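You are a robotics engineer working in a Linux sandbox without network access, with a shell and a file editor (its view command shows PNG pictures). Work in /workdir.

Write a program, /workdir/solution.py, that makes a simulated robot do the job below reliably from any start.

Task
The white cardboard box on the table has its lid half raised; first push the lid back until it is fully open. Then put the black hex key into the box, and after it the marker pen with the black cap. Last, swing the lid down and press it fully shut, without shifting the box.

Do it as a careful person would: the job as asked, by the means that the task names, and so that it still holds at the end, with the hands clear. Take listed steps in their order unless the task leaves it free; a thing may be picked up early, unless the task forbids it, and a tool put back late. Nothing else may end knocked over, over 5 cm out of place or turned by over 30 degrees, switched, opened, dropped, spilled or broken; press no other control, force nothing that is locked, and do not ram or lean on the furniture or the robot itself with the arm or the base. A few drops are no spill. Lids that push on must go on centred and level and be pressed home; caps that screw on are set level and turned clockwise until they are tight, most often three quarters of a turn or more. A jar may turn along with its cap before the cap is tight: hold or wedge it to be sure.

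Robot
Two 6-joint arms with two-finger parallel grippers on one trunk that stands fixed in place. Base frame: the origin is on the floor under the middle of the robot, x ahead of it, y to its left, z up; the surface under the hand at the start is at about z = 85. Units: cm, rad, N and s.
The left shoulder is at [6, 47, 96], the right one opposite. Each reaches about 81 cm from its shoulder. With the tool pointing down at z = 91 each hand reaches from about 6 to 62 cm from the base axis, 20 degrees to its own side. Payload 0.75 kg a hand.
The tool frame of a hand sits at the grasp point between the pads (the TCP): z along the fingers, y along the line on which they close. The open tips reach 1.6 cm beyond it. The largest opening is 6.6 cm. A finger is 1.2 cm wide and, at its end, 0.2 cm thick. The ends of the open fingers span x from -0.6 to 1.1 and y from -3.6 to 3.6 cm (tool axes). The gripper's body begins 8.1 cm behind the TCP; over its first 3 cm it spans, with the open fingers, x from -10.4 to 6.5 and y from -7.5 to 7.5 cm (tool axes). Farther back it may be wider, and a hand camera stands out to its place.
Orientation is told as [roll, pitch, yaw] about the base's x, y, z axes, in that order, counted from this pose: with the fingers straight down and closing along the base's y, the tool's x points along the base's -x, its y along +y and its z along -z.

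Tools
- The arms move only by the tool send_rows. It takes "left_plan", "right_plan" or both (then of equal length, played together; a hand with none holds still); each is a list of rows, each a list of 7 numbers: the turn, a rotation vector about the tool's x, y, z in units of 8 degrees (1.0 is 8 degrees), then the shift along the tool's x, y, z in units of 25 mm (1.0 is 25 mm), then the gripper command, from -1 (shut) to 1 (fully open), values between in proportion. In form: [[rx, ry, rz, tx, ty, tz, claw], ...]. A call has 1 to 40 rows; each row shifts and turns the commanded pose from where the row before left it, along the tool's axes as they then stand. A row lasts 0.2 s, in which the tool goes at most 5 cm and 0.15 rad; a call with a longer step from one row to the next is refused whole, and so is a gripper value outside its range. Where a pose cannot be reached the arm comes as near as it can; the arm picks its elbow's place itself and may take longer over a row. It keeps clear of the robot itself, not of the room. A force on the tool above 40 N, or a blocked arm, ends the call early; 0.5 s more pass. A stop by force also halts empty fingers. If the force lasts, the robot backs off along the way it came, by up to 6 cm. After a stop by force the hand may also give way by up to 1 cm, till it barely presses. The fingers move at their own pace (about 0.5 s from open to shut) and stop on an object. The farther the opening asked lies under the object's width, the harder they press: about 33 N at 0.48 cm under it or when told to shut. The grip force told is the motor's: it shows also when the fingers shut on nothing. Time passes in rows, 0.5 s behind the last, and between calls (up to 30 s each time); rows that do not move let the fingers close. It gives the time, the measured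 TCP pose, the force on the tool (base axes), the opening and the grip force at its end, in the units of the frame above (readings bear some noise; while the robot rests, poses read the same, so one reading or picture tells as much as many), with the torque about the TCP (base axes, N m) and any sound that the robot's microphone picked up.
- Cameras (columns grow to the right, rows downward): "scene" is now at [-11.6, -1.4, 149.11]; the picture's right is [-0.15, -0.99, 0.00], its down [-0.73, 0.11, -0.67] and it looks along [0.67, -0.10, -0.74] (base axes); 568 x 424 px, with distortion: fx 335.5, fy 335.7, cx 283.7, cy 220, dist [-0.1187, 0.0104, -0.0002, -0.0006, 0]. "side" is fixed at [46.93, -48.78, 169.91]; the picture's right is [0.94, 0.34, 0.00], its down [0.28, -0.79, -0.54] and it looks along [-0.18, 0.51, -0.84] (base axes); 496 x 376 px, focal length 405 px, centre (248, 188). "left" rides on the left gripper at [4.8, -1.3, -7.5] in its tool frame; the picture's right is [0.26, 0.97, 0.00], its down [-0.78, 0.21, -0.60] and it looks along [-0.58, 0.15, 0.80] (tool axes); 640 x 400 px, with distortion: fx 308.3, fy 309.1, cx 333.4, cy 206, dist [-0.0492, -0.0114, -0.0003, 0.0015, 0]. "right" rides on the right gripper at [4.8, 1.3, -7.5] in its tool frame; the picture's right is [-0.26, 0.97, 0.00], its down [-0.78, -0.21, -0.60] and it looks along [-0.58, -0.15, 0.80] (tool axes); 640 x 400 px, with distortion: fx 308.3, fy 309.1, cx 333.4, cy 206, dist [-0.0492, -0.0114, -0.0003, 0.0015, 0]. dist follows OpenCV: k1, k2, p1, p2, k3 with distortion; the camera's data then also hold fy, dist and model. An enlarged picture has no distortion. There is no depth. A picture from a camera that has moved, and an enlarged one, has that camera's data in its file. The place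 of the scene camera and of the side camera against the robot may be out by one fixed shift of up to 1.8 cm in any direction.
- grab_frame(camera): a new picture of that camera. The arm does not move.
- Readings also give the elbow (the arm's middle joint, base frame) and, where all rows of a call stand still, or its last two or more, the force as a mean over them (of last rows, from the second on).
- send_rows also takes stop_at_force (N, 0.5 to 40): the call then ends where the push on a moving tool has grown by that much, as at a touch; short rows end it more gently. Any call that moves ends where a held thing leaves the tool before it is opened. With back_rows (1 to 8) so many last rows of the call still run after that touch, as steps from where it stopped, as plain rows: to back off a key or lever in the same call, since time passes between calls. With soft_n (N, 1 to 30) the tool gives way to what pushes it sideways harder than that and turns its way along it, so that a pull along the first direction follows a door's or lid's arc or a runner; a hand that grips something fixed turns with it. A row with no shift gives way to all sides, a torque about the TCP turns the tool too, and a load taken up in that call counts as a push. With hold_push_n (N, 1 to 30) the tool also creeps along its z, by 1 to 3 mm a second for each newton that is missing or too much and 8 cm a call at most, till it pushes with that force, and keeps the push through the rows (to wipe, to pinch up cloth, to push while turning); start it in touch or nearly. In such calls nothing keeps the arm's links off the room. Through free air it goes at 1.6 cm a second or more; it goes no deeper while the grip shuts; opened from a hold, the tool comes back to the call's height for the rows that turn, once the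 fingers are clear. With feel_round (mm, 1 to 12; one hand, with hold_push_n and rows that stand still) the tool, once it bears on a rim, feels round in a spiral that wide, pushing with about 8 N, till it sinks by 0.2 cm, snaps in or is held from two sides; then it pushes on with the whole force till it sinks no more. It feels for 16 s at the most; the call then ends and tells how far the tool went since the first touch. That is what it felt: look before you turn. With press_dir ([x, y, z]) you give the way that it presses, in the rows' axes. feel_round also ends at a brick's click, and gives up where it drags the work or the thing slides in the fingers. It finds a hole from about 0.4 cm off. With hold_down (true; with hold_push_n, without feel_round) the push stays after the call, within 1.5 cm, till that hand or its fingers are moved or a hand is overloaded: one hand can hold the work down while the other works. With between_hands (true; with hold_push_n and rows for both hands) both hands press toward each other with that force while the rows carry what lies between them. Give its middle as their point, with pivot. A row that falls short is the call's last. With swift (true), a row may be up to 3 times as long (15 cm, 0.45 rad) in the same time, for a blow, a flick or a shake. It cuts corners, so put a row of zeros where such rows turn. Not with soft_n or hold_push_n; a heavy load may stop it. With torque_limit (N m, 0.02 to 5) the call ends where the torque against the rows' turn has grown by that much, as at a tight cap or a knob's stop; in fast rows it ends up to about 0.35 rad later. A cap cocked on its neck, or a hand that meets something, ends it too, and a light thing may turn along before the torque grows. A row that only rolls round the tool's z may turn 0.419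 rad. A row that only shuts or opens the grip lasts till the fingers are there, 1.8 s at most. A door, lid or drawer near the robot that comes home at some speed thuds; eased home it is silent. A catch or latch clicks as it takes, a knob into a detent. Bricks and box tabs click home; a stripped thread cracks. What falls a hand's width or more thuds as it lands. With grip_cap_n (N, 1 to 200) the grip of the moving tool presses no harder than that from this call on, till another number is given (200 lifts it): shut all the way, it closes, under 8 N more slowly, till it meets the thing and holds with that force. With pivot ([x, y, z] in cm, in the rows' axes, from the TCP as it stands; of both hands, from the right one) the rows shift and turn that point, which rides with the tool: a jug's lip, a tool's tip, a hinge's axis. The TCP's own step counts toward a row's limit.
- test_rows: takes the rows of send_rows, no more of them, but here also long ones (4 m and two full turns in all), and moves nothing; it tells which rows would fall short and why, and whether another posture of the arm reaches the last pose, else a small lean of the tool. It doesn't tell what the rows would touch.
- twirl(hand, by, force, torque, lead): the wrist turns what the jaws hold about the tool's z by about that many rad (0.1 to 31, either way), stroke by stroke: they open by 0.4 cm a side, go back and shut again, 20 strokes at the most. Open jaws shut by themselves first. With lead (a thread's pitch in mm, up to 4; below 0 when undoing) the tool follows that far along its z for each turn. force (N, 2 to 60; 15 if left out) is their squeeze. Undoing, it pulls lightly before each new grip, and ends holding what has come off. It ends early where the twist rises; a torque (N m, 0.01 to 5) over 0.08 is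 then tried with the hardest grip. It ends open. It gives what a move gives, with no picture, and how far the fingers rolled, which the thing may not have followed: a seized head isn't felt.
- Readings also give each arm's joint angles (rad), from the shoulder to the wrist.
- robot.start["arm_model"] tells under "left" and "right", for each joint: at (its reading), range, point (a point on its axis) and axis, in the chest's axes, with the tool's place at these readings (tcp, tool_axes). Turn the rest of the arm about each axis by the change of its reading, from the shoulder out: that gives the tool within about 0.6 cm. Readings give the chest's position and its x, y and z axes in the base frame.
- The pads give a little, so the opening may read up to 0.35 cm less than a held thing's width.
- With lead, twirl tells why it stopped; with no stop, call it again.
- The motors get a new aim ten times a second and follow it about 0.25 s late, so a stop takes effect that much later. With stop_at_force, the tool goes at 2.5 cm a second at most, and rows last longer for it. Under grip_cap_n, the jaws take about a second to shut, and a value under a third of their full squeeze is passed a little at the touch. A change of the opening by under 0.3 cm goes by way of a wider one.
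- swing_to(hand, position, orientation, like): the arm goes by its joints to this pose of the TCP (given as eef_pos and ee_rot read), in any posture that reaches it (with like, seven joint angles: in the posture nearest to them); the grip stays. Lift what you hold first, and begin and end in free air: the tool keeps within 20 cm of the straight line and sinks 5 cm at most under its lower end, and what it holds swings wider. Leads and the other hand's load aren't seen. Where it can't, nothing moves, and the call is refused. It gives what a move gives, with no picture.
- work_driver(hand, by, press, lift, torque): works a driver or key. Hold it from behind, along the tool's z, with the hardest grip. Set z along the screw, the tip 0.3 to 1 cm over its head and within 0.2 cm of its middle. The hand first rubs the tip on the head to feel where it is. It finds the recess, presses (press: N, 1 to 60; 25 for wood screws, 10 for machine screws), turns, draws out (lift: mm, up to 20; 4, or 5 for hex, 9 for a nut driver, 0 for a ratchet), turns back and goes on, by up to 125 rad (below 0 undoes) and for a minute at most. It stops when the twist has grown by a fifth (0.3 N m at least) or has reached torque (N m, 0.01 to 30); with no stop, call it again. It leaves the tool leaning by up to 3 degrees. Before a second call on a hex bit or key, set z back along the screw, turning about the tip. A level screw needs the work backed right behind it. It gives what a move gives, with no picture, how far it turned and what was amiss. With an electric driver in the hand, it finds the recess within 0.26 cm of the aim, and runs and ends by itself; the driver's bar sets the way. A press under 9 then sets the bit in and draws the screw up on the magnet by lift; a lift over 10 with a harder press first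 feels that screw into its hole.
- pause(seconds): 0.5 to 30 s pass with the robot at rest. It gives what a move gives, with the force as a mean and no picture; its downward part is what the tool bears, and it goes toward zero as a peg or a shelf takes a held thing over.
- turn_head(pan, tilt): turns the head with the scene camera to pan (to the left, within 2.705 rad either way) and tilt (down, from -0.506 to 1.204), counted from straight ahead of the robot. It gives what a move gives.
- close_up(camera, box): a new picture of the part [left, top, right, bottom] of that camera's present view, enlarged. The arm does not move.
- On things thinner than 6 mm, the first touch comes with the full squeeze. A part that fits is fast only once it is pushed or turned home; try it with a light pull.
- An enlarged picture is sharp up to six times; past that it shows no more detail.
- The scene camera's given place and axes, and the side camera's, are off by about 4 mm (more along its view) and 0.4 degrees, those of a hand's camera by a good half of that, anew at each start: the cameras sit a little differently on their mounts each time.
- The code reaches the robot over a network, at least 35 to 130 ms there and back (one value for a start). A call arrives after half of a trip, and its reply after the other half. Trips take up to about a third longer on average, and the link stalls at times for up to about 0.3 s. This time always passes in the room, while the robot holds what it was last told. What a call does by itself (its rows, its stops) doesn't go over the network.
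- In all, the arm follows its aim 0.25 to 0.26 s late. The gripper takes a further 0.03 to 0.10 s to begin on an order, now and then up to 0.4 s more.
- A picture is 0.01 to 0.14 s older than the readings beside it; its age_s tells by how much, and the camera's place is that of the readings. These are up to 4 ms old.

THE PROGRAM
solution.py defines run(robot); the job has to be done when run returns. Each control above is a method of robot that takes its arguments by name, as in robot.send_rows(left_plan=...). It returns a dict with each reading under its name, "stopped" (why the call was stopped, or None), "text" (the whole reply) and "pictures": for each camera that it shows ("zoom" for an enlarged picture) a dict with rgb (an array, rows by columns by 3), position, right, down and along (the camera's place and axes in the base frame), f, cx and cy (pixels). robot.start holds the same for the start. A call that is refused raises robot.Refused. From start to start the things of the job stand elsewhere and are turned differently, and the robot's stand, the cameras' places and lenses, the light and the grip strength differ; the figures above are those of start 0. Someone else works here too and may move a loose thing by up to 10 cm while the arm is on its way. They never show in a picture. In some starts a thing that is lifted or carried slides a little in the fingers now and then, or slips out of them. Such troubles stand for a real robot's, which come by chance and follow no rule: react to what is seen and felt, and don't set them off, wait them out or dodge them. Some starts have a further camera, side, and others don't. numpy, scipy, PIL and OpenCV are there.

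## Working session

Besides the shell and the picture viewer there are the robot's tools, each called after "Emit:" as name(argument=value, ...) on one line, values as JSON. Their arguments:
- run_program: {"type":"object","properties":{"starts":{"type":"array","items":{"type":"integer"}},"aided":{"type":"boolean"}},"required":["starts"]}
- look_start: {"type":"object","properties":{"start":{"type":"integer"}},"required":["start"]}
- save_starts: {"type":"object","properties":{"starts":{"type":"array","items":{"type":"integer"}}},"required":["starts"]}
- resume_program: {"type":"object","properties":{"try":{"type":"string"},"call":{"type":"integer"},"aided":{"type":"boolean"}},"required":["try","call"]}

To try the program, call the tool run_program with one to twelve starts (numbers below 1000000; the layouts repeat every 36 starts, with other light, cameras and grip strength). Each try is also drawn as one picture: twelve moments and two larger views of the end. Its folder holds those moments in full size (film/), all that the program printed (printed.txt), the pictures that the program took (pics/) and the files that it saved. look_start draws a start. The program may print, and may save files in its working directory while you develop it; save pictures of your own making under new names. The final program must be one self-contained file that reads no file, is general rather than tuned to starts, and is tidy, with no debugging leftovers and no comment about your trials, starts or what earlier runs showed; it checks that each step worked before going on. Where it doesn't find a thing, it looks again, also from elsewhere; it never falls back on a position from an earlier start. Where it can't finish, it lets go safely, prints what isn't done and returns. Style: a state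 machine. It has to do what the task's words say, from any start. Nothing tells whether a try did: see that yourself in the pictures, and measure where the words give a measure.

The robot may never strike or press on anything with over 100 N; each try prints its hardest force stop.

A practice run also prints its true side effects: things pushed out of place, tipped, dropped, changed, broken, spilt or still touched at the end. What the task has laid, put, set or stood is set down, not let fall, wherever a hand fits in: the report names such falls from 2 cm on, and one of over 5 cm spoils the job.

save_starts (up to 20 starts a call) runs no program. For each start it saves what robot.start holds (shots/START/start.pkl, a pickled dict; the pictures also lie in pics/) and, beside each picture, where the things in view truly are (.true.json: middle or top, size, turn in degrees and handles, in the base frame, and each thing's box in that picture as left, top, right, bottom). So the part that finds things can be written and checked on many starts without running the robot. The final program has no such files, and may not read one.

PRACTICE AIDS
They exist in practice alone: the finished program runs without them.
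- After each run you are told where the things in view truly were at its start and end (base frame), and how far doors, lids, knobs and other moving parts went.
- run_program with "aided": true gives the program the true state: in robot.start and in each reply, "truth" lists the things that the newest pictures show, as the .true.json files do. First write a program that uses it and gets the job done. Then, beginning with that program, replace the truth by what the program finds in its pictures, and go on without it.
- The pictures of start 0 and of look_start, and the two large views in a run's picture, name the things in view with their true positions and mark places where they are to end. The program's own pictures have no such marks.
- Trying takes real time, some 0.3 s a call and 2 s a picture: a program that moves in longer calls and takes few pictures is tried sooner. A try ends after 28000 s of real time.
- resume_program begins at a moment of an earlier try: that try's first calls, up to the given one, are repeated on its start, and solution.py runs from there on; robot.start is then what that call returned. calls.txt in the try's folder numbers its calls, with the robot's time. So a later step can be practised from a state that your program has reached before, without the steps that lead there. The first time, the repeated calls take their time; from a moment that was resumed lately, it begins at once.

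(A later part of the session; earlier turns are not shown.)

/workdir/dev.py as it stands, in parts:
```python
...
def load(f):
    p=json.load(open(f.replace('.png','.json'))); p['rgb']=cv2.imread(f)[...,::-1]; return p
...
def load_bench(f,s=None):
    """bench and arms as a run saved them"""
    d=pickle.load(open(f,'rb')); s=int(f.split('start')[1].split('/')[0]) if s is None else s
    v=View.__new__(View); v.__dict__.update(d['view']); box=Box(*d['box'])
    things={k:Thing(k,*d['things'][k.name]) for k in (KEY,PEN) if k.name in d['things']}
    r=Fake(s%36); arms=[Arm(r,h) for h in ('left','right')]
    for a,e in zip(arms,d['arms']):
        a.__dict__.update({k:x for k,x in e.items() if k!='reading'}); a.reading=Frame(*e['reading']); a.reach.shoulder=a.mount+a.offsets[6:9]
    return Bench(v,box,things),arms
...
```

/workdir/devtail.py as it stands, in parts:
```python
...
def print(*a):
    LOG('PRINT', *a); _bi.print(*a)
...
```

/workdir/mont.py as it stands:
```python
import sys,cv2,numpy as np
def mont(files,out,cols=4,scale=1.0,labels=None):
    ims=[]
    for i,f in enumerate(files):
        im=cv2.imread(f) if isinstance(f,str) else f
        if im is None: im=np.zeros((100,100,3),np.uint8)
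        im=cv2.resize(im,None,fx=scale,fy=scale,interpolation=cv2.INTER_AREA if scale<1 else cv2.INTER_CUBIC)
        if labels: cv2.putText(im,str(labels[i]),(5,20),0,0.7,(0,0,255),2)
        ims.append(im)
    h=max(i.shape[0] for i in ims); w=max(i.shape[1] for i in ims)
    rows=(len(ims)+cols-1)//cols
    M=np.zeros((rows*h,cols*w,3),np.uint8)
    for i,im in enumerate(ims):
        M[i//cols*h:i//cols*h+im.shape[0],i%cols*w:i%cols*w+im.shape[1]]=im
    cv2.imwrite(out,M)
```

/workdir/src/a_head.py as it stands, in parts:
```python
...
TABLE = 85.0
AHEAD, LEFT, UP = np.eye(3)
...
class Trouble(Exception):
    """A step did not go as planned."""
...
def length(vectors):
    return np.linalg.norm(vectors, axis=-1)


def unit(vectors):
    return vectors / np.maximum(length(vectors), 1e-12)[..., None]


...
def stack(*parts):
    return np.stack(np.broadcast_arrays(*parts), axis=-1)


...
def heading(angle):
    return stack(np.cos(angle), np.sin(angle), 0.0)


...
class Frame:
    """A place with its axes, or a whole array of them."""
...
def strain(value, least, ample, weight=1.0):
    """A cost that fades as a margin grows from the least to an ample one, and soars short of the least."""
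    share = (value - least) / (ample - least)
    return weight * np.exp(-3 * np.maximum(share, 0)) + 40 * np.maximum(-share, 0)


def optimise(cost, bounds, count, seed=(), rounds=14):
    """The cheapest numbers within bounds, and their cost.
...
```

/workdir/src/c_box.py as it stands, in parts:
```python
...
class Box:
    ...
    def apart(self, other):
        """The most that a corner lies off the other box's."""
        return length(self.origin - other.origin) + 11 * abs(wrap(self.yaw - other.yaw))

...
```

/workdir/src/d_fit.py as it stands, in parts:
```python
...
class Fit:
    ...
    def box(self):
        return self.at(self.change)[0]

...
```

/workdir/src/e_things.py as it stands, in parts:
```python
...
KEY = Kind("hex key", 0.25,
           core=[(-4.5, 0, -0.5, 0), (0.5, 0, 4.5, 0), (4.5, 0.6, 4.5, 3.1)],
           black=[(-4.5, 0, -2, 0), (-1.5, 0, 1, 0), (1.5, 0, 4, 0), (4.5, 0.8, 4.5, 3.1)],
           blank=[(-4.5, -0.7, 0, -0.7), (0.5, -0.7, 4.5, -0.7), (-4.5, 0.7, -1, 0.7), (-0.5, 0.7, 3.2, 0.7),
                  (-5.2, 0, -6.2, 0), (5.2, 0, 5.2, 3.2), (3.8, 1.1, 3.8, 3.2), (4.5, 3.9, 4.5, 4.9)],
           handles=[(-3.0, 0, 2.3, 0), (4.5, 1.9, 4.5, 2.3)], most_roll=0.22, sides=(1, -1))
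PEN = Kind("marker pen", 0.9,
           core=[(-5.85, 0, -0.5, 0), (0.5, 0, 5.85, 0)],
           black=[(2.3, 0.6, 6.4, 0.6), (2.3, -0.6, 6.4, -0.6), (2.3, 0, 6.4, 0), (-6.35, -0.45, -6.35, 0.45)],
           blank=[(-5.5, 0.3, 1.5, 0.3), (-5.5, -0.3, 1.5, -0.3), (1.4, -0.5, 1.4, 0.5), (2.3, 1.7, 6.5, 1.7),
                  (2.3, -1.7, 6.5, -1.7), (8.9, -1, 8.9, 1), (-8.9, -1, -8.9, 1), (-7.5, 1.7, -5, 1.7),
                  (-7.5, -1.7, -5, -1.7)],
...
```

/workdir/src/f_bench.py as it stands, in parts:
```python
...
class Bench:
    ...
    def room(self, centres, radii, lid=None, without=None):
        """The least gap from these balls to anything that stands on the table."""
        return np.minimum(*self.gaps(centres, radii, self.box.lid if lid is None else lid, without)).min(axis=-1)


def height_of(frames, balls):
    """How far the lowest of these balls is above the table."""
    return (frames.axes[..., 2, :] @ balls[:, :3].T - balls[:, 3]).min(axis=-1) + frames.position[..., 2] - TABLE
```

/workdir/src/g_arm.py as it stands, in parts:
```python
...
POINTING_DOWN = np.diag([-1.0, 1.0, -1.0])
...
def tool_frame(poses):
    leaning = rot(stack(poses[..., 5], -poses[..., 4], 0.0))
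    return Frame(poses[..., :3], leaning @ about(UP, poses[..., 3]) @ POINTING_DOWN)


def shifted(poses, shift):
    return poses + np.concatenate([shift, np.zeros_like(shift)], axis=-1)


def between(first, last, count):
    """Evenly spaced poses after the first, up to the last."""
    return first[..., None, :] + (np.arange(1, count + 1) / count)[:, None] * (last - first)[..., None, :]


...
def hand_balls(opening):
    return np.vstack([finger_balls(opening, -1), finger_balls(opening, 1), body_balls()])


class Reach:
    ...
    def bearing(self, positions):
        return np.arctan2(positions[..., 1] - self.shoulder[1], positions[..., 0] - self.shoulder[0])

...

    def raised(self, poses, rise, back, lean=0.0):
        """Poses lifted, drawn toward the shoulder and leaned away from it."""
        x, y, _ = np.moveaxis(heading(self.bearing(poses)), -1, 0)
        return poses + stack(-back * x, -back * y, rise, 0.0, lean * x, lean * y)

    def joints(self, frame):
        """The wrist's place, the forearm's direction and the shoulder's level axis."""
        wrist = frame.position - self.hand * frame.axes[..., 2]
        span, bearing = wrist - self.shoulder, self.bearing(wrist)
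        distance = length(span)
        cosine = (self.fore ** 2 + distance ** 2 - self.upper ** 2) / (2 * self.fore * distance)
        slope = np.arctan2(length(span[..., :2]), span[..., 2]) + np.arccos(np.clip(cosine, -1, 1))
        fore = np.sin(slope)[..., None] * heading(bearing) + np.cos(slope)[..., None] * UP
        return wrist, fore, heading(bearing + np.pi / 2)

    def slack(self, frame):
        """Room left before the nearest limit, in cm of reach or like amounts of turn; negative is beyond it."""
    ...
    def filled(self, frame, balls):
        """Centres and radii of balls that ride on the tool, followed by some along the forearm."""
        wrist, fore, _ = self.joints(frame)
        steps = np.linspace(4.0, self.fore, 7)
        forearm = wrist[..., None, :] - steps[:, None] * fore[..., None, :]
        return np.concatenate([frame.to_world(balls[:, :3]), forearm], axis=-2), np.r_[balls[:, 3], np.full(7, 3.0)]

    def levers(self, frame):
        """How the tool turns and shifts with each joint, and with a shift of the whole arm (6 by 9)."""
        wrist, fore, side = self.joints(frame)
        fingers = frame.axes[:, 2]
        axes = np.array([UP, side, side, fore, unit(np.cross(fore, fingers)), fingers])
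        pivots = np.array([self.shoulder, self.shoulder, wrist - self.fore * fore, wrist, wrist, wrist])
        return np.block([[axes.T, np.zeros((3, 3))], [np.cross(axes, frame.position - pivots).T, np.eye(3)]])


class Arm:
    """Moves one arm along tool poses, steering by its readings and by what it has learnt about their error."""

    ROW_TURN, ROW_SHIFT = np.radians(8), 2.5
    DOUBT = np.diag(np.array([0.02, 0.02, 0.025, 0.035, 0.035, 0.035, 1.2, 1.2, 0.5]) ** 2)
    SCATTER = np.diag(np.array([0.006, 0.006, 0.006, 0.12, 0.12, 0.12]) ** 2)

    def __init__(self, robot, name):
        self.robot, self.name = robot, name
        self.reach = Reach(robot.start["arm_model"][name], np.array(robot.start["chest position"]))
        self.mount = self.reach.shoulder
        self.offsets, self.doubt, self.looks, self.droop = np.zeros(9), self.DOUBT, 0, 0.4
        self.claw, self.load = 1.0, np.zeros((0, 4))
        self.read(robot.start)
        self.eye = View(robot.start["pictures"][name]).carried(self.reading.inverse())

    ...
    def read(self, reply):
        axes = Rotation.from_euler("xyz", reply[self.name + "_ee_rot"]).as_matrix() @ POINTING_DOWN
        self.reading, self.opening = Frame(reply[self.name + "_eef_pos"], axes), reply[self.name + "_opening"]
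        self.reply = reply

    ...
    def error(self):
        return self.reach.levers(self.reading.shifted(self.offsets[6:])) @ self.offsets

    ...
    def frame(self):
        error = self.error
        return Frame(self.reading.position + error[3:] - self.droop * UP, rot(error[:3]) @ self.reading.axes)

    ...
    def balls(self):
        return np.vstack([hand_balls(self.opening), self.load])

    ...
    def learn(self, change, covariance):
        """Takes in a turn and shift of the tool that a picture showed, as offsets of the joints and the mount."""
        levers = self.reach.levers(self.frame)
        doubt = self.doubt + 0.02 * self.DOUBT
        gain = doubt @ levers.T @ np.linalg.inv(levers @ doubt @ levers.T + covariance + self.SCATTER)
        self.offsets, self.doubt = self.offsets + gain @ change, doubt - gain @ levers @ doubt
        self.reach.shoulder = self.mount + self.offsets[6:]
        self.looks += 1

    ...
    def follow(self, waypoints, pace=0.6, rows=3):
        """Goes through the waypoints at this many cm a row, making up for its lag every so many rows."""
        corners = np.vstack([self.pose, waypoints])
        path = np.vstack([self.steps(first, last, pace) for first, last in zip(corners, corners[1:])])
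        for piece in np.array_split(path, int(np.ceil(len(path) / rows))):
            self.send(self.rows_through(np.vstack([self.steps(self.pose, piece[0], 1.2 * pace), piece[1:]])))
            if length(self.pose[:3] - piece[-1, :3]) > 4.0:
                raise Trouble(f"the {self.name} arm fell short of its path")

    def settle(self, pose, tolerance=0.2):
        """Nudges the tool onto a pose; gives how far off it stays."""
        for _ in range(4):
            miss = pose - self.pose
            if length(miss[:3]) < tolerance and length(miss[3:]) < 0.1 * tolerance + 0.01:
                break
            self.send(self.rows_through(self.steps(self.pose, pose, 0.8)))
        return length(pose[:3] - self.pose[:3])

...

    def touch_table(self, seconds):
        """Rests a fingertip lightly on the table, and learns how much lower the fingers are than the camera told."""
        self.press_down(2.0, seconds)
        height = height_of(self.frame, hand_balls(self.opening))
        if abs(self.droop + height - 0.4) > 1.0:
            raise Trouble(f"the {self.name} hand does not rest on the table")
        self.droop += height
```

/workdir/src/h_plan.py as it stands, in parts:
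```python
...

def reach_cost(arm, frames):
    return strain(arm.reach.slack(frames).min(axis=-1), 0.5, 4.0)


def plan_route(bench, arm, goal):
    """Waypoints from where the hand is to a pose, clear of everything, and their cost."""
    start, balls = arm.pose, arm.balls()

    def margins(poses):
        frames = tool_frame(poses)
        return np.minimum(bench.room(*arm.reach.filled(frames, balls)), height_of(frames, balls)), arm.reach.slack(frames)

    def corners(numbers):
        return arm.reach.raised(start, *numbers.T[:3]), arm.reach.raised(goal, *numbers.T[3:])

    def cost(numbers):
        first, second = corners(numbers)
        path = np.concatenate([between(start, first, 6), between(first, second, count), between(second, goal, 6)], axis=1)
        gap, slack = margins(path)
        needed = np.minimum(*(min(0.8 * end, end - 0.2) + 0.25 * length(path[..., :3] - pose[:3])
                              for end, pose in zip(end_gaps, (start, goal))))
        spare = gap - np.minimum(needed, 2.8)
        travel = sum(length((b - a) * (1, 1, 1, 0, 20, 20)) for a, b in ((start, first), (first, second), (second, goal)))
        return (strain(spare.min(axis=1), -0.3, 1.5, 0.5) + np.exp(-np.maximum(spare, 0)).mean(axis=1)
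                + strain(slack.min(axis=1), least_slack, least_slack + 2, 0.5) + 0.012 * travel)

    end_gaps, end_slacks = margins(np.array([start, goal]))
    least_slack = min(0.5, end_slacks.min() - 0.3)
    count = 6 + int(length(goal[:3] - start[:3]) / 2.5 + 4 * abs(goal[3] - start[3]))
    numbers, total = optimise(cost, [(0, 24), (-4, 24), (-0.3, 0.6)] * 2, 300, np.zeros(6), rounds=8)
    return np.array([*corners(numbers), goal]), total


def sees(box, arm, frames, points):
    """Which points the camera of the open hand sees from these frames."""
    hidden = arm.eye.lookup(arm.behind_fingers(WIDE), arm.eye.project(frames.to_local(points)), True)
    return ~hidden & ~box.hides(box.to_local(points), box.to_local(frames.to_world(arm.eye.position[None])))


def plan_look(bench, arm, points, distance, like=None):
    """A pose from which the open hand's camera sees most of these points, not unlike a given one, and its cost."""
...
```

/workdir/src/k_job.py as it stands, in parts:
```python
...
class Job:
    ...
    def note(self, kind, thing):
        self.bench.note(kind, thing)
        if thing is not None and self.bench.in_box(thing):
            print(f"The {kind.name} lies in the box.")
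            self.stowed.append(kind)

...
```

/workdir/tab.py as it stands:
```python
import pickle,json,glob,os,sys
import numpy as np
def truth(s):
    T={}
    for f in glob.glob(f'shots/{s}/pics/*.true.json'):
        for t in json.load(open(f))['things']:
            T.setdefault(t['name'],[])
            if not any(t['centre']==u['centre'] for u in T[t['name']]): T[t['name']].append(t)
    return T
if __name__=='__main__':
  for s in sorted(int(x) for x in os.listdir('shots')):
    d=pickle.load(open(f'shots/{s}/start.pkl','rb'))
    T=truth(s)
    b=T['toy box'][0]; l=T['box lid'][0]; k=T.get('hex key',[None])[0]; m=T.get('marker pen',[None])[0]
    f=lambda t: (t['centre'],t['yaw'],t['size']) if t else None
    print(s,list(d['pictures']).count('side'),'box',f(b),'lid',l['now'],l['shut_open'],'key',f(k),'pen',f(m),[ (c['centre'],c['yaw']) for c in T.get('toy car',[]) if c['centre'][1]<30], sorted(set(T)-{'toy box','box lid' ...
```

```bash
cd /workdir && cp -r src old/src_015 && python - <<'E'
p='/workdir/src/g_arm.py'; s=open(p).read()
a=s.index("    def levers(self, frame):"); b=s.index("class Arm:")
s=s[:a]+'''    def levers(self, frame):
        """How the tool turns with each of the five joint axes, and shifts with the arm's mount (6 by 7)."""
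        _, fore, side = self.joints(frame)
        fingers, levers = frame.axes[:, 2], np.zeros((6, 7))
        levers[:3, :5] = np.transpose([UP, side, fore, unit(np.cross(fore, fingers)), fingers])
        levers[3:5, 5:] = np.eye(2)
        return levers


'''+s[b:]
s=s.replace('''    """Moves one arm along tool poses, steering by its readings and by what it has learnt about their error."""
''','''    """Moves one arm along tool poses, steering by its readings and by what it has learnt about their error.

    The readings tell the TCP's place well, but for the shift of the scene camera's frame, and its turn less well.
    """
''')
s=s.replace("np.diag(np.array([0.02, 0.02, 0.025, 0.035, 0.035, 0.035, 1.2, 1.2, 0.5]) ** 2)","np.diag(np.array([0.02, 0.03, 0.03, 0.03, 0.025, 1.1, 1.1]) ** 2)")
s=s.replace("np.diag(np.array([0.006, 0.006, 0.006, 0.12, 0.12, 0.12]) ** 2)","np.diag(np.array([0.005, 0.005, 0.005, 0.15, 0.15, 0.4]) ** 2)")
s=s.replace('''        self.offsets, self.doubt, self.looks, self.droop = np.zeros(9), self.DOUBT, 0, 0.4
        self.claw, self.load = 1.0, np.zeros((0, 4))
''','''        self.offsets, self.doubt, self.looks = np.zeros(7), self.DOUBT, 0
        self.claw, self.load, self.trail = 1.0, np.zeros((0, 4)), []
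''')
s=s.replace("return self.reach.levers(self.reading.shifted(self.offsets[6:])) @ self.offsets","return self.reach.levers(self.reading) @ self.offsets")
s=s.replace(" - self.droop * UP","")
s=s.replace('''        doubt = self.doubt + 0.02 * self.DOUBT
        gain = doubt @ levers.T @ np.linalg.inv(levers @ doubt @ levers.T + covariance + self.SCATTER)''','''        doubt = self.doubt + 0.03 * self.DOUBT
        gain = doubt @ levers.T @ np.linalg.inv(levers @ doubt @ levers.T + 4 * covariance + self.SCATTER)''')
s=s.replace("self.mount + self.offsets[6:]","self.mount + self.error[3:]")
s=s.replace('''                raise Trouble(f"the {self.name} arm fell short of its path")
''','''                raise Trouble(f"the {self.name} arm fell short of its path")
        for pose in waypoints:
            been_there = [apart(pose, earlier) < 0.5 for earlier in self.trail] + [True]
            self.trail[been_there.index(True):] = [pose]

    def step_back(self):
        """Goes back to the last waypoint of the trail, which is the way that it has come without its loops."""
        there = apart(self.pose, self.trail[-1]) < 1.5 and len(self.trail) > 1
        self.follow(self.trail[-1 - there][None], pace=0.8)
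''')
s=s.replace('''def between(first''','''def apart(first, second):
    return length((first - second) * (1, 1, 1, 8, 15, 15))


def between(first''')
a=s.index("    def touch_table(self")
s=s[:a]+'''    def height(self):
        """How far the lower fingertip is above the table."""
        return height_of(self.frame, hand_balls(self.opening))
'''
open(p,'w').write(s)
E
sed -n 225,275p runs/015_start11/moves.txt | cut -c1-160 | grep -n -E "^(20[4-9]|25[2-9]) " ; grep -E "^(20[3-8]|25[0-9]) " runs/015_start11/moves.txt | cut -c1-130; grep -E "^(34[3-9]) " runs/015_start12/moves.txt | cut -c1-130;  grep -E "^(70[3-6]) " runs/015_start7/moves.txt | cut -c1-130; grep -E "^(36[2-4]) " runs/014_start25/moves.txt | cut -c1-130
```

```text
28:252 441.2 send_rows left rows=10 {'hold_push_n': 2.0} p=[45.48, -10.08, 86.78] r=[-0.295, -0.607, -0.147] F=[-15.5, 25.3, 7.5] o=2.48 g=0.1 stop=None lid=150.0 
29:253 442.8 send_rows left rows=4 {} p=[45.58, -10.05, 86.58] r=[-0.29, -0.606, -0.153] F=[-8.5, 11.5, 8.6] o=1.19 g=0.8 stop=None lid=150.0 box=[55.1, 10.8, 89.3
30:254 444.4 send_rows left rows=5 {'hold_push_n': 2.0} p=[45.59, -10.05, 86.58] r=[-0.292, -0.604, -0.152] F=[-11.3, 15.2, 8.3] o=1.19 g=0.9 stop=None lid=150.0 b
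31:255 446.0 send_rows left rows=4 {} p=[45.7, -10.1, 86.6] r=[-0.3, -0.609, -0.142] F=[0.5, -0.6, 7.9] o=0.38 g=32.8 stop=None lid=150.0 box=[55.1, 10.8, 89.3] ke
32:256 447.2 send_rows left rows=3 {} p=[45.34, -9.33, 86.62] r=[-0.262, -0.59, -0.164] F=[16.8, -28.6, 3.2] o=0.38 g=32.5 stop=None lid=150.0 box=[55.1, 10.8, 89.
33:257 448.9 send_rows left rows=5 {} p=[44.45, -8.38, 88.08] r=[-0.244, -0.579, -0.175] F=[17.7, -28.6, -4.6] o=0.38 g=32.7 stop=None lid=150.0 box=[55.1, 10.8, 8
34:258 450.3 send_rows left rows=4 {} p=[44.08, -8.02, 90.94] r=[-0.279, -0.595, -0.157] F=[17.6, -29.6, -1.2] o=0.38 g=33.1 stop=None lid=149.7 box=[55.1, 10.8, 8
35:259 453.4 send_rows left rows=3 {} p=[44.09, -8.1, 95.51] r=[-0.34, -0.644, -0.129] F=[14.3, -22.6, -2.1] o=0.38 g=33.4 stop=None lid=138.9 box=[55.1, 10.8, 89.
203 354.1 send_rows left rows=5 {} p=[45.34, -10.02, 87.61] r=[-0.276, -0.604, -0.154] F=[-14.9, 26.7, 1.8] o=2.48 g=0.0 stop=None
204 355.1 send_rows left rows=2 {} p=[45.44, -10.14, 86.76] r=[-0.271, -0.604, -0.157] F=[-16.2, 27.6, 2.3] o=2.48 g=0.1 stop=None
205 356.1 send_rows left rows=2 {} p=[45.57, -10.31, 86.78] r=[-0.278, -0.606, -0.15] F=[-15.4, 24.2, 3.6] o=2.48 g=0.2 stop=None 
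206 358.7 send_rows left rows=10 {'hold_push_n': 2.0} p=[45.65, -10.45, 86.76] r=[-0.29, -0.609, -0.143] F=[-9.9, 14.6, 6.8] o=2.4
207 361.0 send_rows left rows=3 {} p=[43.76, -7.08, 86.78] r=[-0.284, -0.613, -0.148] F=[16.7, -26.2, 2.6] o=2.42 g=0.0 stop=None 
208 362.4 send_rows left rows=4 {} p=[40.75, -3.25, 87.24] r=[-0.26, -0.586, -0.145] F=[12.6, -20.7, -2.8] o=2.48 g=0.1 stop=None 
250 437.6 send_rows left rows=1 {} p=[45.28, -9.97, 86.77] r=[-0.281, -0.608, -0.162] F=[7.8, -15.8, 3.8] o=2.45 g=0.0 stop=None l
251 438.5 send_rows left rows=1 {} p=[45.34, -10.02, 86.76] r=[-0.29, -0.601, -0.154] F=[-16.1, 24.7, 2.6] o=2.48 g=0.1 stop=None 
252 441.2 send_rows left rows=10 {'hold_push_n': 2.0} p=[45.48, -10.08, 86.78] r=[-0.295, -0.607, -0.147] F=[-15.5, 25.3, 7.5] o=2
253 442.8 send_rows left rows=4 {} p=[45.58, -10.05, 86.58] r=[-0.29, -0.606, -0.153] F=[-8.5, 11.5, 8.6] o=1.19 g=0.8 stop=None l
254 444.4 send_rows left rows=5 {'hold_push_n': 2.0} p=[45.59, -10.05, 86.58] r=[-0.292, -0.604, -0.152] F=[-11.3, 15.2, 8.3] o=1.
255 446.0 send_rows left rows=4 {} p=[45.7, -10.1, 86.6] r=[-0.3, -0.609, -0.142] F=[0.5, -0.6, 7.9] o=0.38 g=32.8 stop=None lid=1
256 447.2 send_rows left rows=3 {} p=[45.34, -9.33, 86.62] r=[-0.262, -0.59, -0.164] F=[16.8, -28.6, 3.2] o=0.38 g=32.5 stop=None 
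257 448.9 send_rows left rows=5 {} p=[44.45, -8.38, 88.08] r=[-0.244, -0.579, -0.175] F=[17.7, -28.6, -4.6] o=0.38 g=32.7 stop=Non
258 450.3 send_rows left rows=4 {} p=[44.08, -8.02, 90.94] r=[-0.279, -0.595, -0.157] F=[17.6, -29.6, -1.2] o=0.38 g=33.1 stop=Non
259 453.4 send_rows left rows=3 {} p=[44.09, -8.1, 95.51] r=[-0.34, -0.644, -0.129] F=[14.3, -22.6, -2.1] o=0.38 g=33.4 stop=None 
343 599.2 send_rows left rows=4 {} p=[41.97, -10.99, 87.17] r=[0.29, -0.55, -1.206] F=[-4.4, 7.7, 5.4] o=2.52 g=0.0 stop=None lid=
344 600.8 send_rows left rows=5 {'hold_push_n': 2.0} p=[42.05, -11.09, 87.18] r=[0.295, -0.557, -1.211] F=[-0.6, -0.7, 10.8] o=2.5
345 602.4 send_rows left rows=4 {} p=[42.04, -11.18, 87.09] r=[0.302, -0.565, -1.222] F=[6.6, -14.5, 10.5] o=1.56 g=30.0 stop=None
346 603.7 send_rows left rows=3 {} p=[41.77, -10.58, 87.11] r=[0.285, -0.529, -1.197] F=[2.4, -7.3, -0.4] o=1.56 g=29.3 stop=None 
347 605.3 send_rows left rows=5 {} p=[41.49, -9.98, 88.21] r=[0.274, -0.492, -1.192] F=[2.5, -8.7, -7.1] o=1.56 g=30.3 stop=None l
348 606.8 send_rows left rows=4 {} p=[41.64, -10.28, 91.82] r=[0.283, -0.548, -1.203] F=[10.8, -21.1, -3.9] o=1.56 g=29.5 stop=Non
349 608.5 send_rows left rows=3 {} p=[42.48, -11.76, 95.25] r=[0.316, -0.654, -1.236] F=[1.6, -3.7, -6.4] o=1.56 g=29.8 stop=None 
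703 1215.6 send_rows left rows=3 {} p=[38.3, -11.62, 87.41] r=[0.318, -0.464, -1.548] F=[2.4, -6.4, -0.7] o=1.6 g=23.5 stop=None l
704 1217.3 send_rows left rows=5 {} p=[37.95, -10.82, 88.75] r=[0.302, -0.435, -1.54] F=[3.5, -7.6, -7.5] o=1.56 g=23.2 stop=None 
705 1218.8 send_rows left rows=4 {} p=[38.08, -11.03, 91.84] r=[0.327, -0.471, -1.557] F=[9.2, -19.5, -3.3] o=1.56 g=22.7 stop=Non
706 1220.4 send_rows left rows=3 {} p=[38.78, -12.26, 94.92] r=[0.372, -0.546, -1.581] F=[-1.9, 1.1, -7.8] o=1.56 g=22.9 stop=None
362 533.2 grab_frame left rows=0 {'camera': 'left'} p=None r=None F=None o=None g=None stop=None lid=150.0 box=[46.4, 13.8, 89.3] 
363 539.2 send_rows left rows=4 {} p=[41.67, 22.36, 108.46] r=[0.159, 0.51, -1.625] F=[-2.9, 2.7, 1.1] o=0.0 g=21.7 stop=None lid=
364 540.6 send_rows left rows=3 {} p=[38.96, 24.14, 109.55] r=[0.141, 0.524, -1.637] F=[16.3, -16.4, 6.5] o=0.0 g=22.1 stop=None l
```

```bash
cd /workdir && sed -i "s/a.__dict__.update({k:x for k,x in e.items() if k!='reading'}); a.reading=Frame(\*e\['reading'\]); a.reach.shoulder=a.mount+a.offsets\[6:9\]/o=e['offsets']; a.__dict__.update({k:x for k,x in e.items() if k not in ('reading','offsets','doubt')}); a.reading=Frame(*e['reading']); a.offsets=o if len(o)==7 else np.r_[0,0,0,0,0,e.get('shift',(0,0))]; a.reach.shoulder=a.mount+np.r_[a.offsets[5:],0]/" dev.py && cat > t17.py <<'E'
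from dev import *
def fr(p,r): return Frame(p,Rotation.from_euler('xyz',r).as_matrix()@POINTING_DOWN)
cases=[('015_start11/bench_224',(-.25,-.85),[44.08,-8.02,90.94],[-0.279,-0.595,-0.157],[50.03,12.8,102.09,-0.56,0.32,-0.38],KEY),
('015_start11/bench_224',(-.25,-.85),[44.08,-8.02,90.94],[-0.279,-0.595,-0.157],[28,47,116,0,0,0],KEY),
('015_start11/bench_178',(-.25,-.85),[45.65,-10.45,86.76],[-0.29,-0.609,-0.143],[28,47,116,0,0,0],KEY),
('015_start12/bench_*',(0,0),[41.64,-10.28,91.82],[0.283,-0.548,-1.203],[53.15,11.67,99.95,-1.62,0.08,-0.49],PEN),
('015_start7/bench_*',(0,0),[38.08,-11.03,91.84],[0.327,-0.471,-1.557],[42.92,13.25,99.24,-2.93,-0.3,-0.15],PEN)]
for (f,off,p,r,goal,kind),n in zip(cases,(0,0,0,348,705)):
    fs=sorted(glob.glob(f'runs/{f}.pkl')); f=fs[0] if not n else [x for x in fs if int(x[-7:-4])<n][-1]
    b,arms=load_bench(f); arm=arms[0]; arm.reading=fr(np.array(p),r); d=pickle.load(open(f,'rb')); arm.offsets[5:]=b.box.origin[:2]-d['truth']['toy box']['centre'][:2]; arm.reach.shoulder=arm.mount+arm.error[3:]; arm.opening=1.0
    b.note(kind,None); goal=np.array(goal,float); balls=arm.balls()
    for k in range(3):
        t=time.time(); route,c=plan_route(b,arm,goal); t=time.time()-t
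        co=np.vstack([arm.pose,route]); path=np.vstack([arm.pose[None]]+[between(a,e,6) for a,e in zip(co,co[1:])]); F=tool_frame(path)
        print(f[5:],f'cost {c:.2f} {t:.1f}s')
    print(co); print(' gap',np.round(b.room(*arm.reach.filled(F,balls)),1)); print(' slack',np.round(arm.reach.slack(F),1))
E
python t17.py
```

```text
015_start11/bench_224.pkl cost 25.49 0.3s
015_start11/bench_224.pkl cost 20.03 0.3s
015_start11/bench_224.pkl cost 23.16 0.2s
[[ 44.08  -8.02  90.94  -0.24   0.53  -0.38]
 [ 43.82  -7.65 111.13  -0.24   0.65  -0.57]
 [ 34.37  24.97 110.42  -0.56   0.14  -0.24]
 [ 50.03  12.8  102.09  -0.56   0.32  -0.38]]
 gap [ 0.  -0.6  0.3  3.2  6.   8.4 11.   9.2  8.8  9.8 13.1 15.4 13.7 12.3 11.  10.7  9.7  8.1  7.8]
 slack [ 2.9  2.9  2.8  2.5  2.   1.4  0.6  3.6  6.3  8.6 10.7 12.4 13.9 13.3 12.4 11.4 10.2  8.9  7.4]
015_start11/bench_224.pkl cost 25.63 0.4s
015_start11/bench_224.pkl cost 21.01 0.4s
015_start11/bench_224.pkl cost 25.71 0.4s
[[ 44.08  -8.02  90.94  -0.24   0.53  -0.38]
 [ 40.09  -2.25 107.34  -0.24   0.43  -0.25]
 [ 31.5   47.   129.01   0.     0.49   0.  ]
 [ 28.    47.   116.     0.     0.     0.  ]]
 gap [ 0.  -0.8  0.1  2.6  3.6  4.8  6.3  9.1 16.  19.7 22.4 26.5 30.6 28.8 27.2 25.5 23.3 21.7 20.6]
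 slack [2.9 2.9 2.8 2.4 2.  1.3 0.5 4.6 7.5 9.3 9.7 7.2 4.1 5.  5.9 5.6 5.4 5.2 5.1]
015_start11/bench_178.pkl cost 33.56 0.4s
015_start11/bench_178.pkl cost 36.07 0.4s
015_start11/bench_178.pkl cost 46.46 0.3s
[[ 45.65 -10.45  86.76  -0.23   0.54  -0.39]
 [ 38.51  -0.1  103.7   -0.23   0.43  -0.23]
 [ 31.86  47.   129.3    0.     0.52   0.  ]
 [ 28.    47.   116.     0.     0.     0.  ]]
 gap [ 0.2  0.7 -0.8  0.1  0.5  1.2  2.   8.2 17.  18.1 21.4 26.1 30.9 29.1 27.4 25.1 23.4 21.8 20.6]
 slack [ 0.9  2.   2.9  3.6  4.1  4.4  4.4  8.  10.4 11.5 11.1  6.8  4.   4.9  5.8  5.8  5.5  5.3  5.1]
015_start12/bench_312.pkl cost 14.44 0.3s
015_start12/bench_312.pkl cost 19.21 0.2s
015_start12/bench_312.pkl cost 26.27 0.2s
[[ 41.64 -10.28  91.82  -1.12   0.47  -0.39]
 [ 32.03   5.17 115.82  -1.12   0.31  -0.14]
 [ 39.3   22.05 116.67  -1.62   0.45  -0.77]
 [ 53.15  11.67  99.95  -1.62   0.08  -0.49]]
 gap [ 1.7  1.2  1.4  2.3  6.3 10.7 15.1 14.8 14.6 14.5 14.4 14.4 14.8 11.9  9.8  8.7  8.2  7.5  6.5]
 slack [ 1.6  2.6  3.1  3.2  2.9  2.2  1.1  4.1  7.1  9.8 12.2 13.9 13.2 13.4 13.  11.   8.5  5.9  2.9]
015_start7/bench_664.pkl cost 1.66 0.3s
015_start7/bench_664.pkl cost 1.89 0.3s
015_start7/bench_664.pkl cost 7.76 0.3s
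[[ 39.08 -12.03  91.84  -1.48   0.35  -0.45]
 [ 41.01 -15.53 102.4   -1.48   0.48  -0.69]
 [ 36.5   19.1  107.61  -2.93  -0.48   0.01]
 [ 42.92  13.25  99.24  -2.93  -0.3   -0.15]]
 gap [ 1.5  1.1  1.6  2.5  3.6  4.8  5.9  5.6  3.5  3.7  8.4 11.8 12.  10.9  9.5  8.3  7.4  6.7  5.9]
 slack [2.4 2.2 2.  1.7 1.3 1.  0.6 1.9 2.7 3.  3.2 3.5 1.3 2.6 3.8 3.9 3.8 3.8 3.7]
```

```bash
cd /workdir && python - <<'E'
p='/workdir/src/h_plan.py'; s=open(p).read()
a=s.index("def reach_cost"); b=s.index("def sees(")
s=s[:a]+'''def reach_cost(arm, frames):
    return strain(arm.reach.slack(frames).min(axis=-1), 0.5, 5.0, 1.2)


def plan_route(bench, arm, goal, effort):
    """Three waypoints from where the hand is to a pose, the least gap on the way to each, and the route's cost."""
    start, balls = arm.pose, arm.balls()
    near_end = np.linspace(0.15, 1, 7)[:, None] ** 1.6

    def margins(poses):
        frames = tool_frame(poses)
        gaps = np.minimum(bench.room(*arm.reach.filled(frames, balls)), height_of(frames, balls))
        return gaps, arm.reach.slack(frames)

    def path_of(numbers):
        first, second = arm.reach.raised(start, *numbers.T[:5]), arm.reach.raised(goal, *numbers.T[5:])
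        return np.concatenate([start + near_end * (first - start)[:, None], between(first, second, count),
                               goal + near_end[-2::-1] * (second - goal)[:, None]], axis=1)

    def cost(numbers):
        path = path_of(numbers)
        gap, slack = margins(path)
        needed = np.minimum(*(min(0.6 * end, end - 0.3) + 0.08 * length(path[..., :3] - pose[:3])
                              for end, pose in zip(end_gaps, (start, goal))))
        spare = gap - np.minimum(needed, 1.8)
        # What slips from the fingers should fall on the table, and not far.
        risk = 0.1 * np.maximum(bench.front + 3 - path[..., 0], 0) + 0.02 * (path[..., 2] - TABLE)
        return (strain(spare.min(axis=1), 0.0, 2.0, 0.6) + 1.5 * np.exp(-0.5 * np.maximum(spare, 0)).mean(axis=1)
                + strain(slack.min(axis=1), least_slack, least_slack + 2, 0.5) + bool(arm.load.size) * risk.max(axis=1)
                + 0.012 * apart(path[:, 1:], path[:, :-1]).sum(axis=1))

    end_gaps, end_slacks = margins(np.array([start, goal]))
    least_slack = min(0.5, end_slacks.min() - 0.3)
    count = 6 + int(length(goal[:3] - start[:3]) / 2.5 + 4 * abs(goal[3] - start[3]))
    bounds = [(0, 24), (-4, 24), (-0.3, 0.6), (-12, 12), (-0.4, 0.4)] * 2
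    numbers, total = optimise(cost, bounds, 400 * effort, np.zeros(10), rounds=10)
    path = path_of(numbers[None])[0]
    gaps = [part.min() for part in np.split(margins(path)[0], [7, 7 + count])]
    return np.array([path[6], path[6 + count], goal]), gaps, total


'''+s[b:]
open(p,'w').write(s)
p='/workdir/src/g_arm.py'; s=open(p).read()
a=s.index("    def raised("); b=s.index("    def joints(")
s=s[:a]+'''    def raised(self, poses, rise, back, lean=0.0, aside=0.0, lean_aside=0.0):
        """Poses lifted, drawn toward the shoulder and leaned away from it, and the like to the side."""
        x, y, _ = np.moveaxis(heading(self.bearing(poses)), -1, 0)
        return poses + stack(-back * x - aside * y, -back * y + aside * x, rise, 0.0,
                             lean * x - lean_aside * y, lean * y + lean_aside * x)

'''+s[b:]
open(p,'w').write(s)
s=open('t17.py').read().replace("route,c=plan_route(b,arm,goal)","route,gs,c=plan_route(b,arm,goal,1+k)").replace("{t:.1f}s')","{t:.1f}s',np.array(gs))")
open('t17.py','w').write(s)
E
python t17.py | cut -c1-150
```

```text
015_start11/bench_224.pkl cost 1.15 0.4s [0.3  5.5  8.15]
015_start11/bench_224.pkl cost 1.14 0.7s [0.27 5.17 8.05]
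015_start11/bench_224.pkl cost 1.14 1.3s [0.28 5.18 8.03]
[[ 44.08  -8.02  90.94  -0.24   0.53  -0.38]
 [ 34.27 -14.84  93.98  -0.24   0.92  -0.52]
 [ 42.84   3.19 111.01  -0.56   0.67  -0.46]
 [ 50.03  12.8  102.09  -0.56   0.32  -0.38]]
 gap [0.  1.2 2.5 3.2 3.8 5.  6.6 6.9 5.6 5.7 5.2 6.2 9.1 8.2 7.9 8.4 8.6 8.3 7.8]
 slack [2.9 3.5 4.  4.3 4.4 4.4 3.7 5.3 7.1 7.9 8.2 8.1 7.5 7.8 8.  8.1 8.  7.8 7.4]
015_start11/bench_224.pkl cost 1.33 0.6s [ 0.27  5.65 19.92]
015_start11/bench_224.pkl cost 1.32 1.1s [ 0.29  5.68 19.92]
015_start11/bench_224.pkl cost 1.31 1.7s [ 0.27  5.67 20.23]
[[ 44.08  -8.02  90.94  -0.24   0.53  -0.38]
 [ 31.6   -9.03  91.57  -0.24   0.8   -0.49]
 [ 28.12  44.21 116.     0.     0.05  -0.  ]
 [ 28.    47.   116.     0.     0.     0.  ]]
 gap [ 0.   1.   1.6  2.3  2.9  4.3  5.9  7.   8.5 15.5 14.3 17.1 19.9 20.2 20.2 20.2 20.6 20.6 20.6]
 slack [ 2.9  4.4  5.8  7.   6.8  5.9  3.4  7.2  9.1 13.4 12.6  9.7  6.   5.9  5.7  5.6  5.4  5.3  5.1]
015_start11/bench_178.pkl cost 1.23 0.5s [ 0.7  15.   20.56]
015_start11/bench_178.pkl cost 1.22 1.1s [ 0.74 15.59 20.56]
015_start11/bench_178.pkl cost 1.22 1.7s [ 0.72 15.39 20.56]
[[ 45.65 -10.45  86.76  -0.23   0.54  -0.39]
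 [ 22.51   2.74 102.87  -0.23   0.9   -0.2 ]
 [ 27.15  41.7  116.02   0.     0.12   0.01]
 [ 28.    47.   116.     0.     0.     0.  ]]
 gap [ 0.2  1.2  2.6  4.9  7.8 10.9 15.2 16.7 20.2 19.9 19.5 19.9 20.6 20.6 20.6 20.6 20.6 20.6 20.6]
 slack [ 0.9  4.3  7.3  9.9  8.2  7.1  6.4  9.7 13.4 12.7  9.   7.2  7.1  6.7  6.4  6.1  5.8  5.5  5.1]
015_start12/bench_312.pkl cost 1.12 0.3s [1.98 6.47 6.74]
015_start12/bench_312.pkl cost 1.10 0.7s [1.95 5.84 6.69]
015_start12/bench_312.pkl cost 1.10 1.1s [1.95 5.91 6.72]
[[ 41.64 -10.28  91.82  -1.12   0.47  -0.39]
 [ 32.41 -16.55  99.08  -1.12   0.98  -0.49]
 [ 46.84   1.41 111.07  -1.62   0.46  -0.55]
 [ 53.15  11.67  99.95  -1.62   0.08  -0.49]]
 gap [ 1.7  2.8  3.2  4.9  7.   9.4 11.8  9.1  6.9  6.2  6.3  8.7 11.7 10.7 10.   9.   8.2  7.4  6.5]
 slack [1.6 2.1 2.4 2.5 2.4 2.2 1.8 3.4 4.5 5.  4.9 4.2 2.9 3.3 3.5 3.6 3.5 3.3 2.9]
015_start7/bench_664.pkl cost 1.21 0.4s [1.6  5.24 6.14]
015_start7/bench_664.pkl cost 1.18 0.7s [1.7  5.46 6.02]
015_start7/bench_664.pkl cost 1.19 1.3s [1.67 5.76 6.07]
[[ 39.08 -12.03  91.84  -1.48   0.35  -0.45]
 [ 30.46 -20.8   97.11  -1.48   0.63  -0.74]
 [ 35.94   3.38 113.05  -2.93  -0.02  -0.44]
 [ 42.92  13.25  99.24  -2.93  -0.3   -0.15]]
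 gap [ 1.5  2.3  3.3  4.7  6.4  8.3 10.2  6.8  5.8  6.6  6.8  8.3 11.7 10.3  9.3  9.1  8.   6.8  5.9]
 slack [2.4 2.8 3.  3.1 3.1 2.9 2.6 4.2 5.1 5.3 4.9 3.9 2.6 3.1 3.4 3.7 3.8 3.8 3.7]
```

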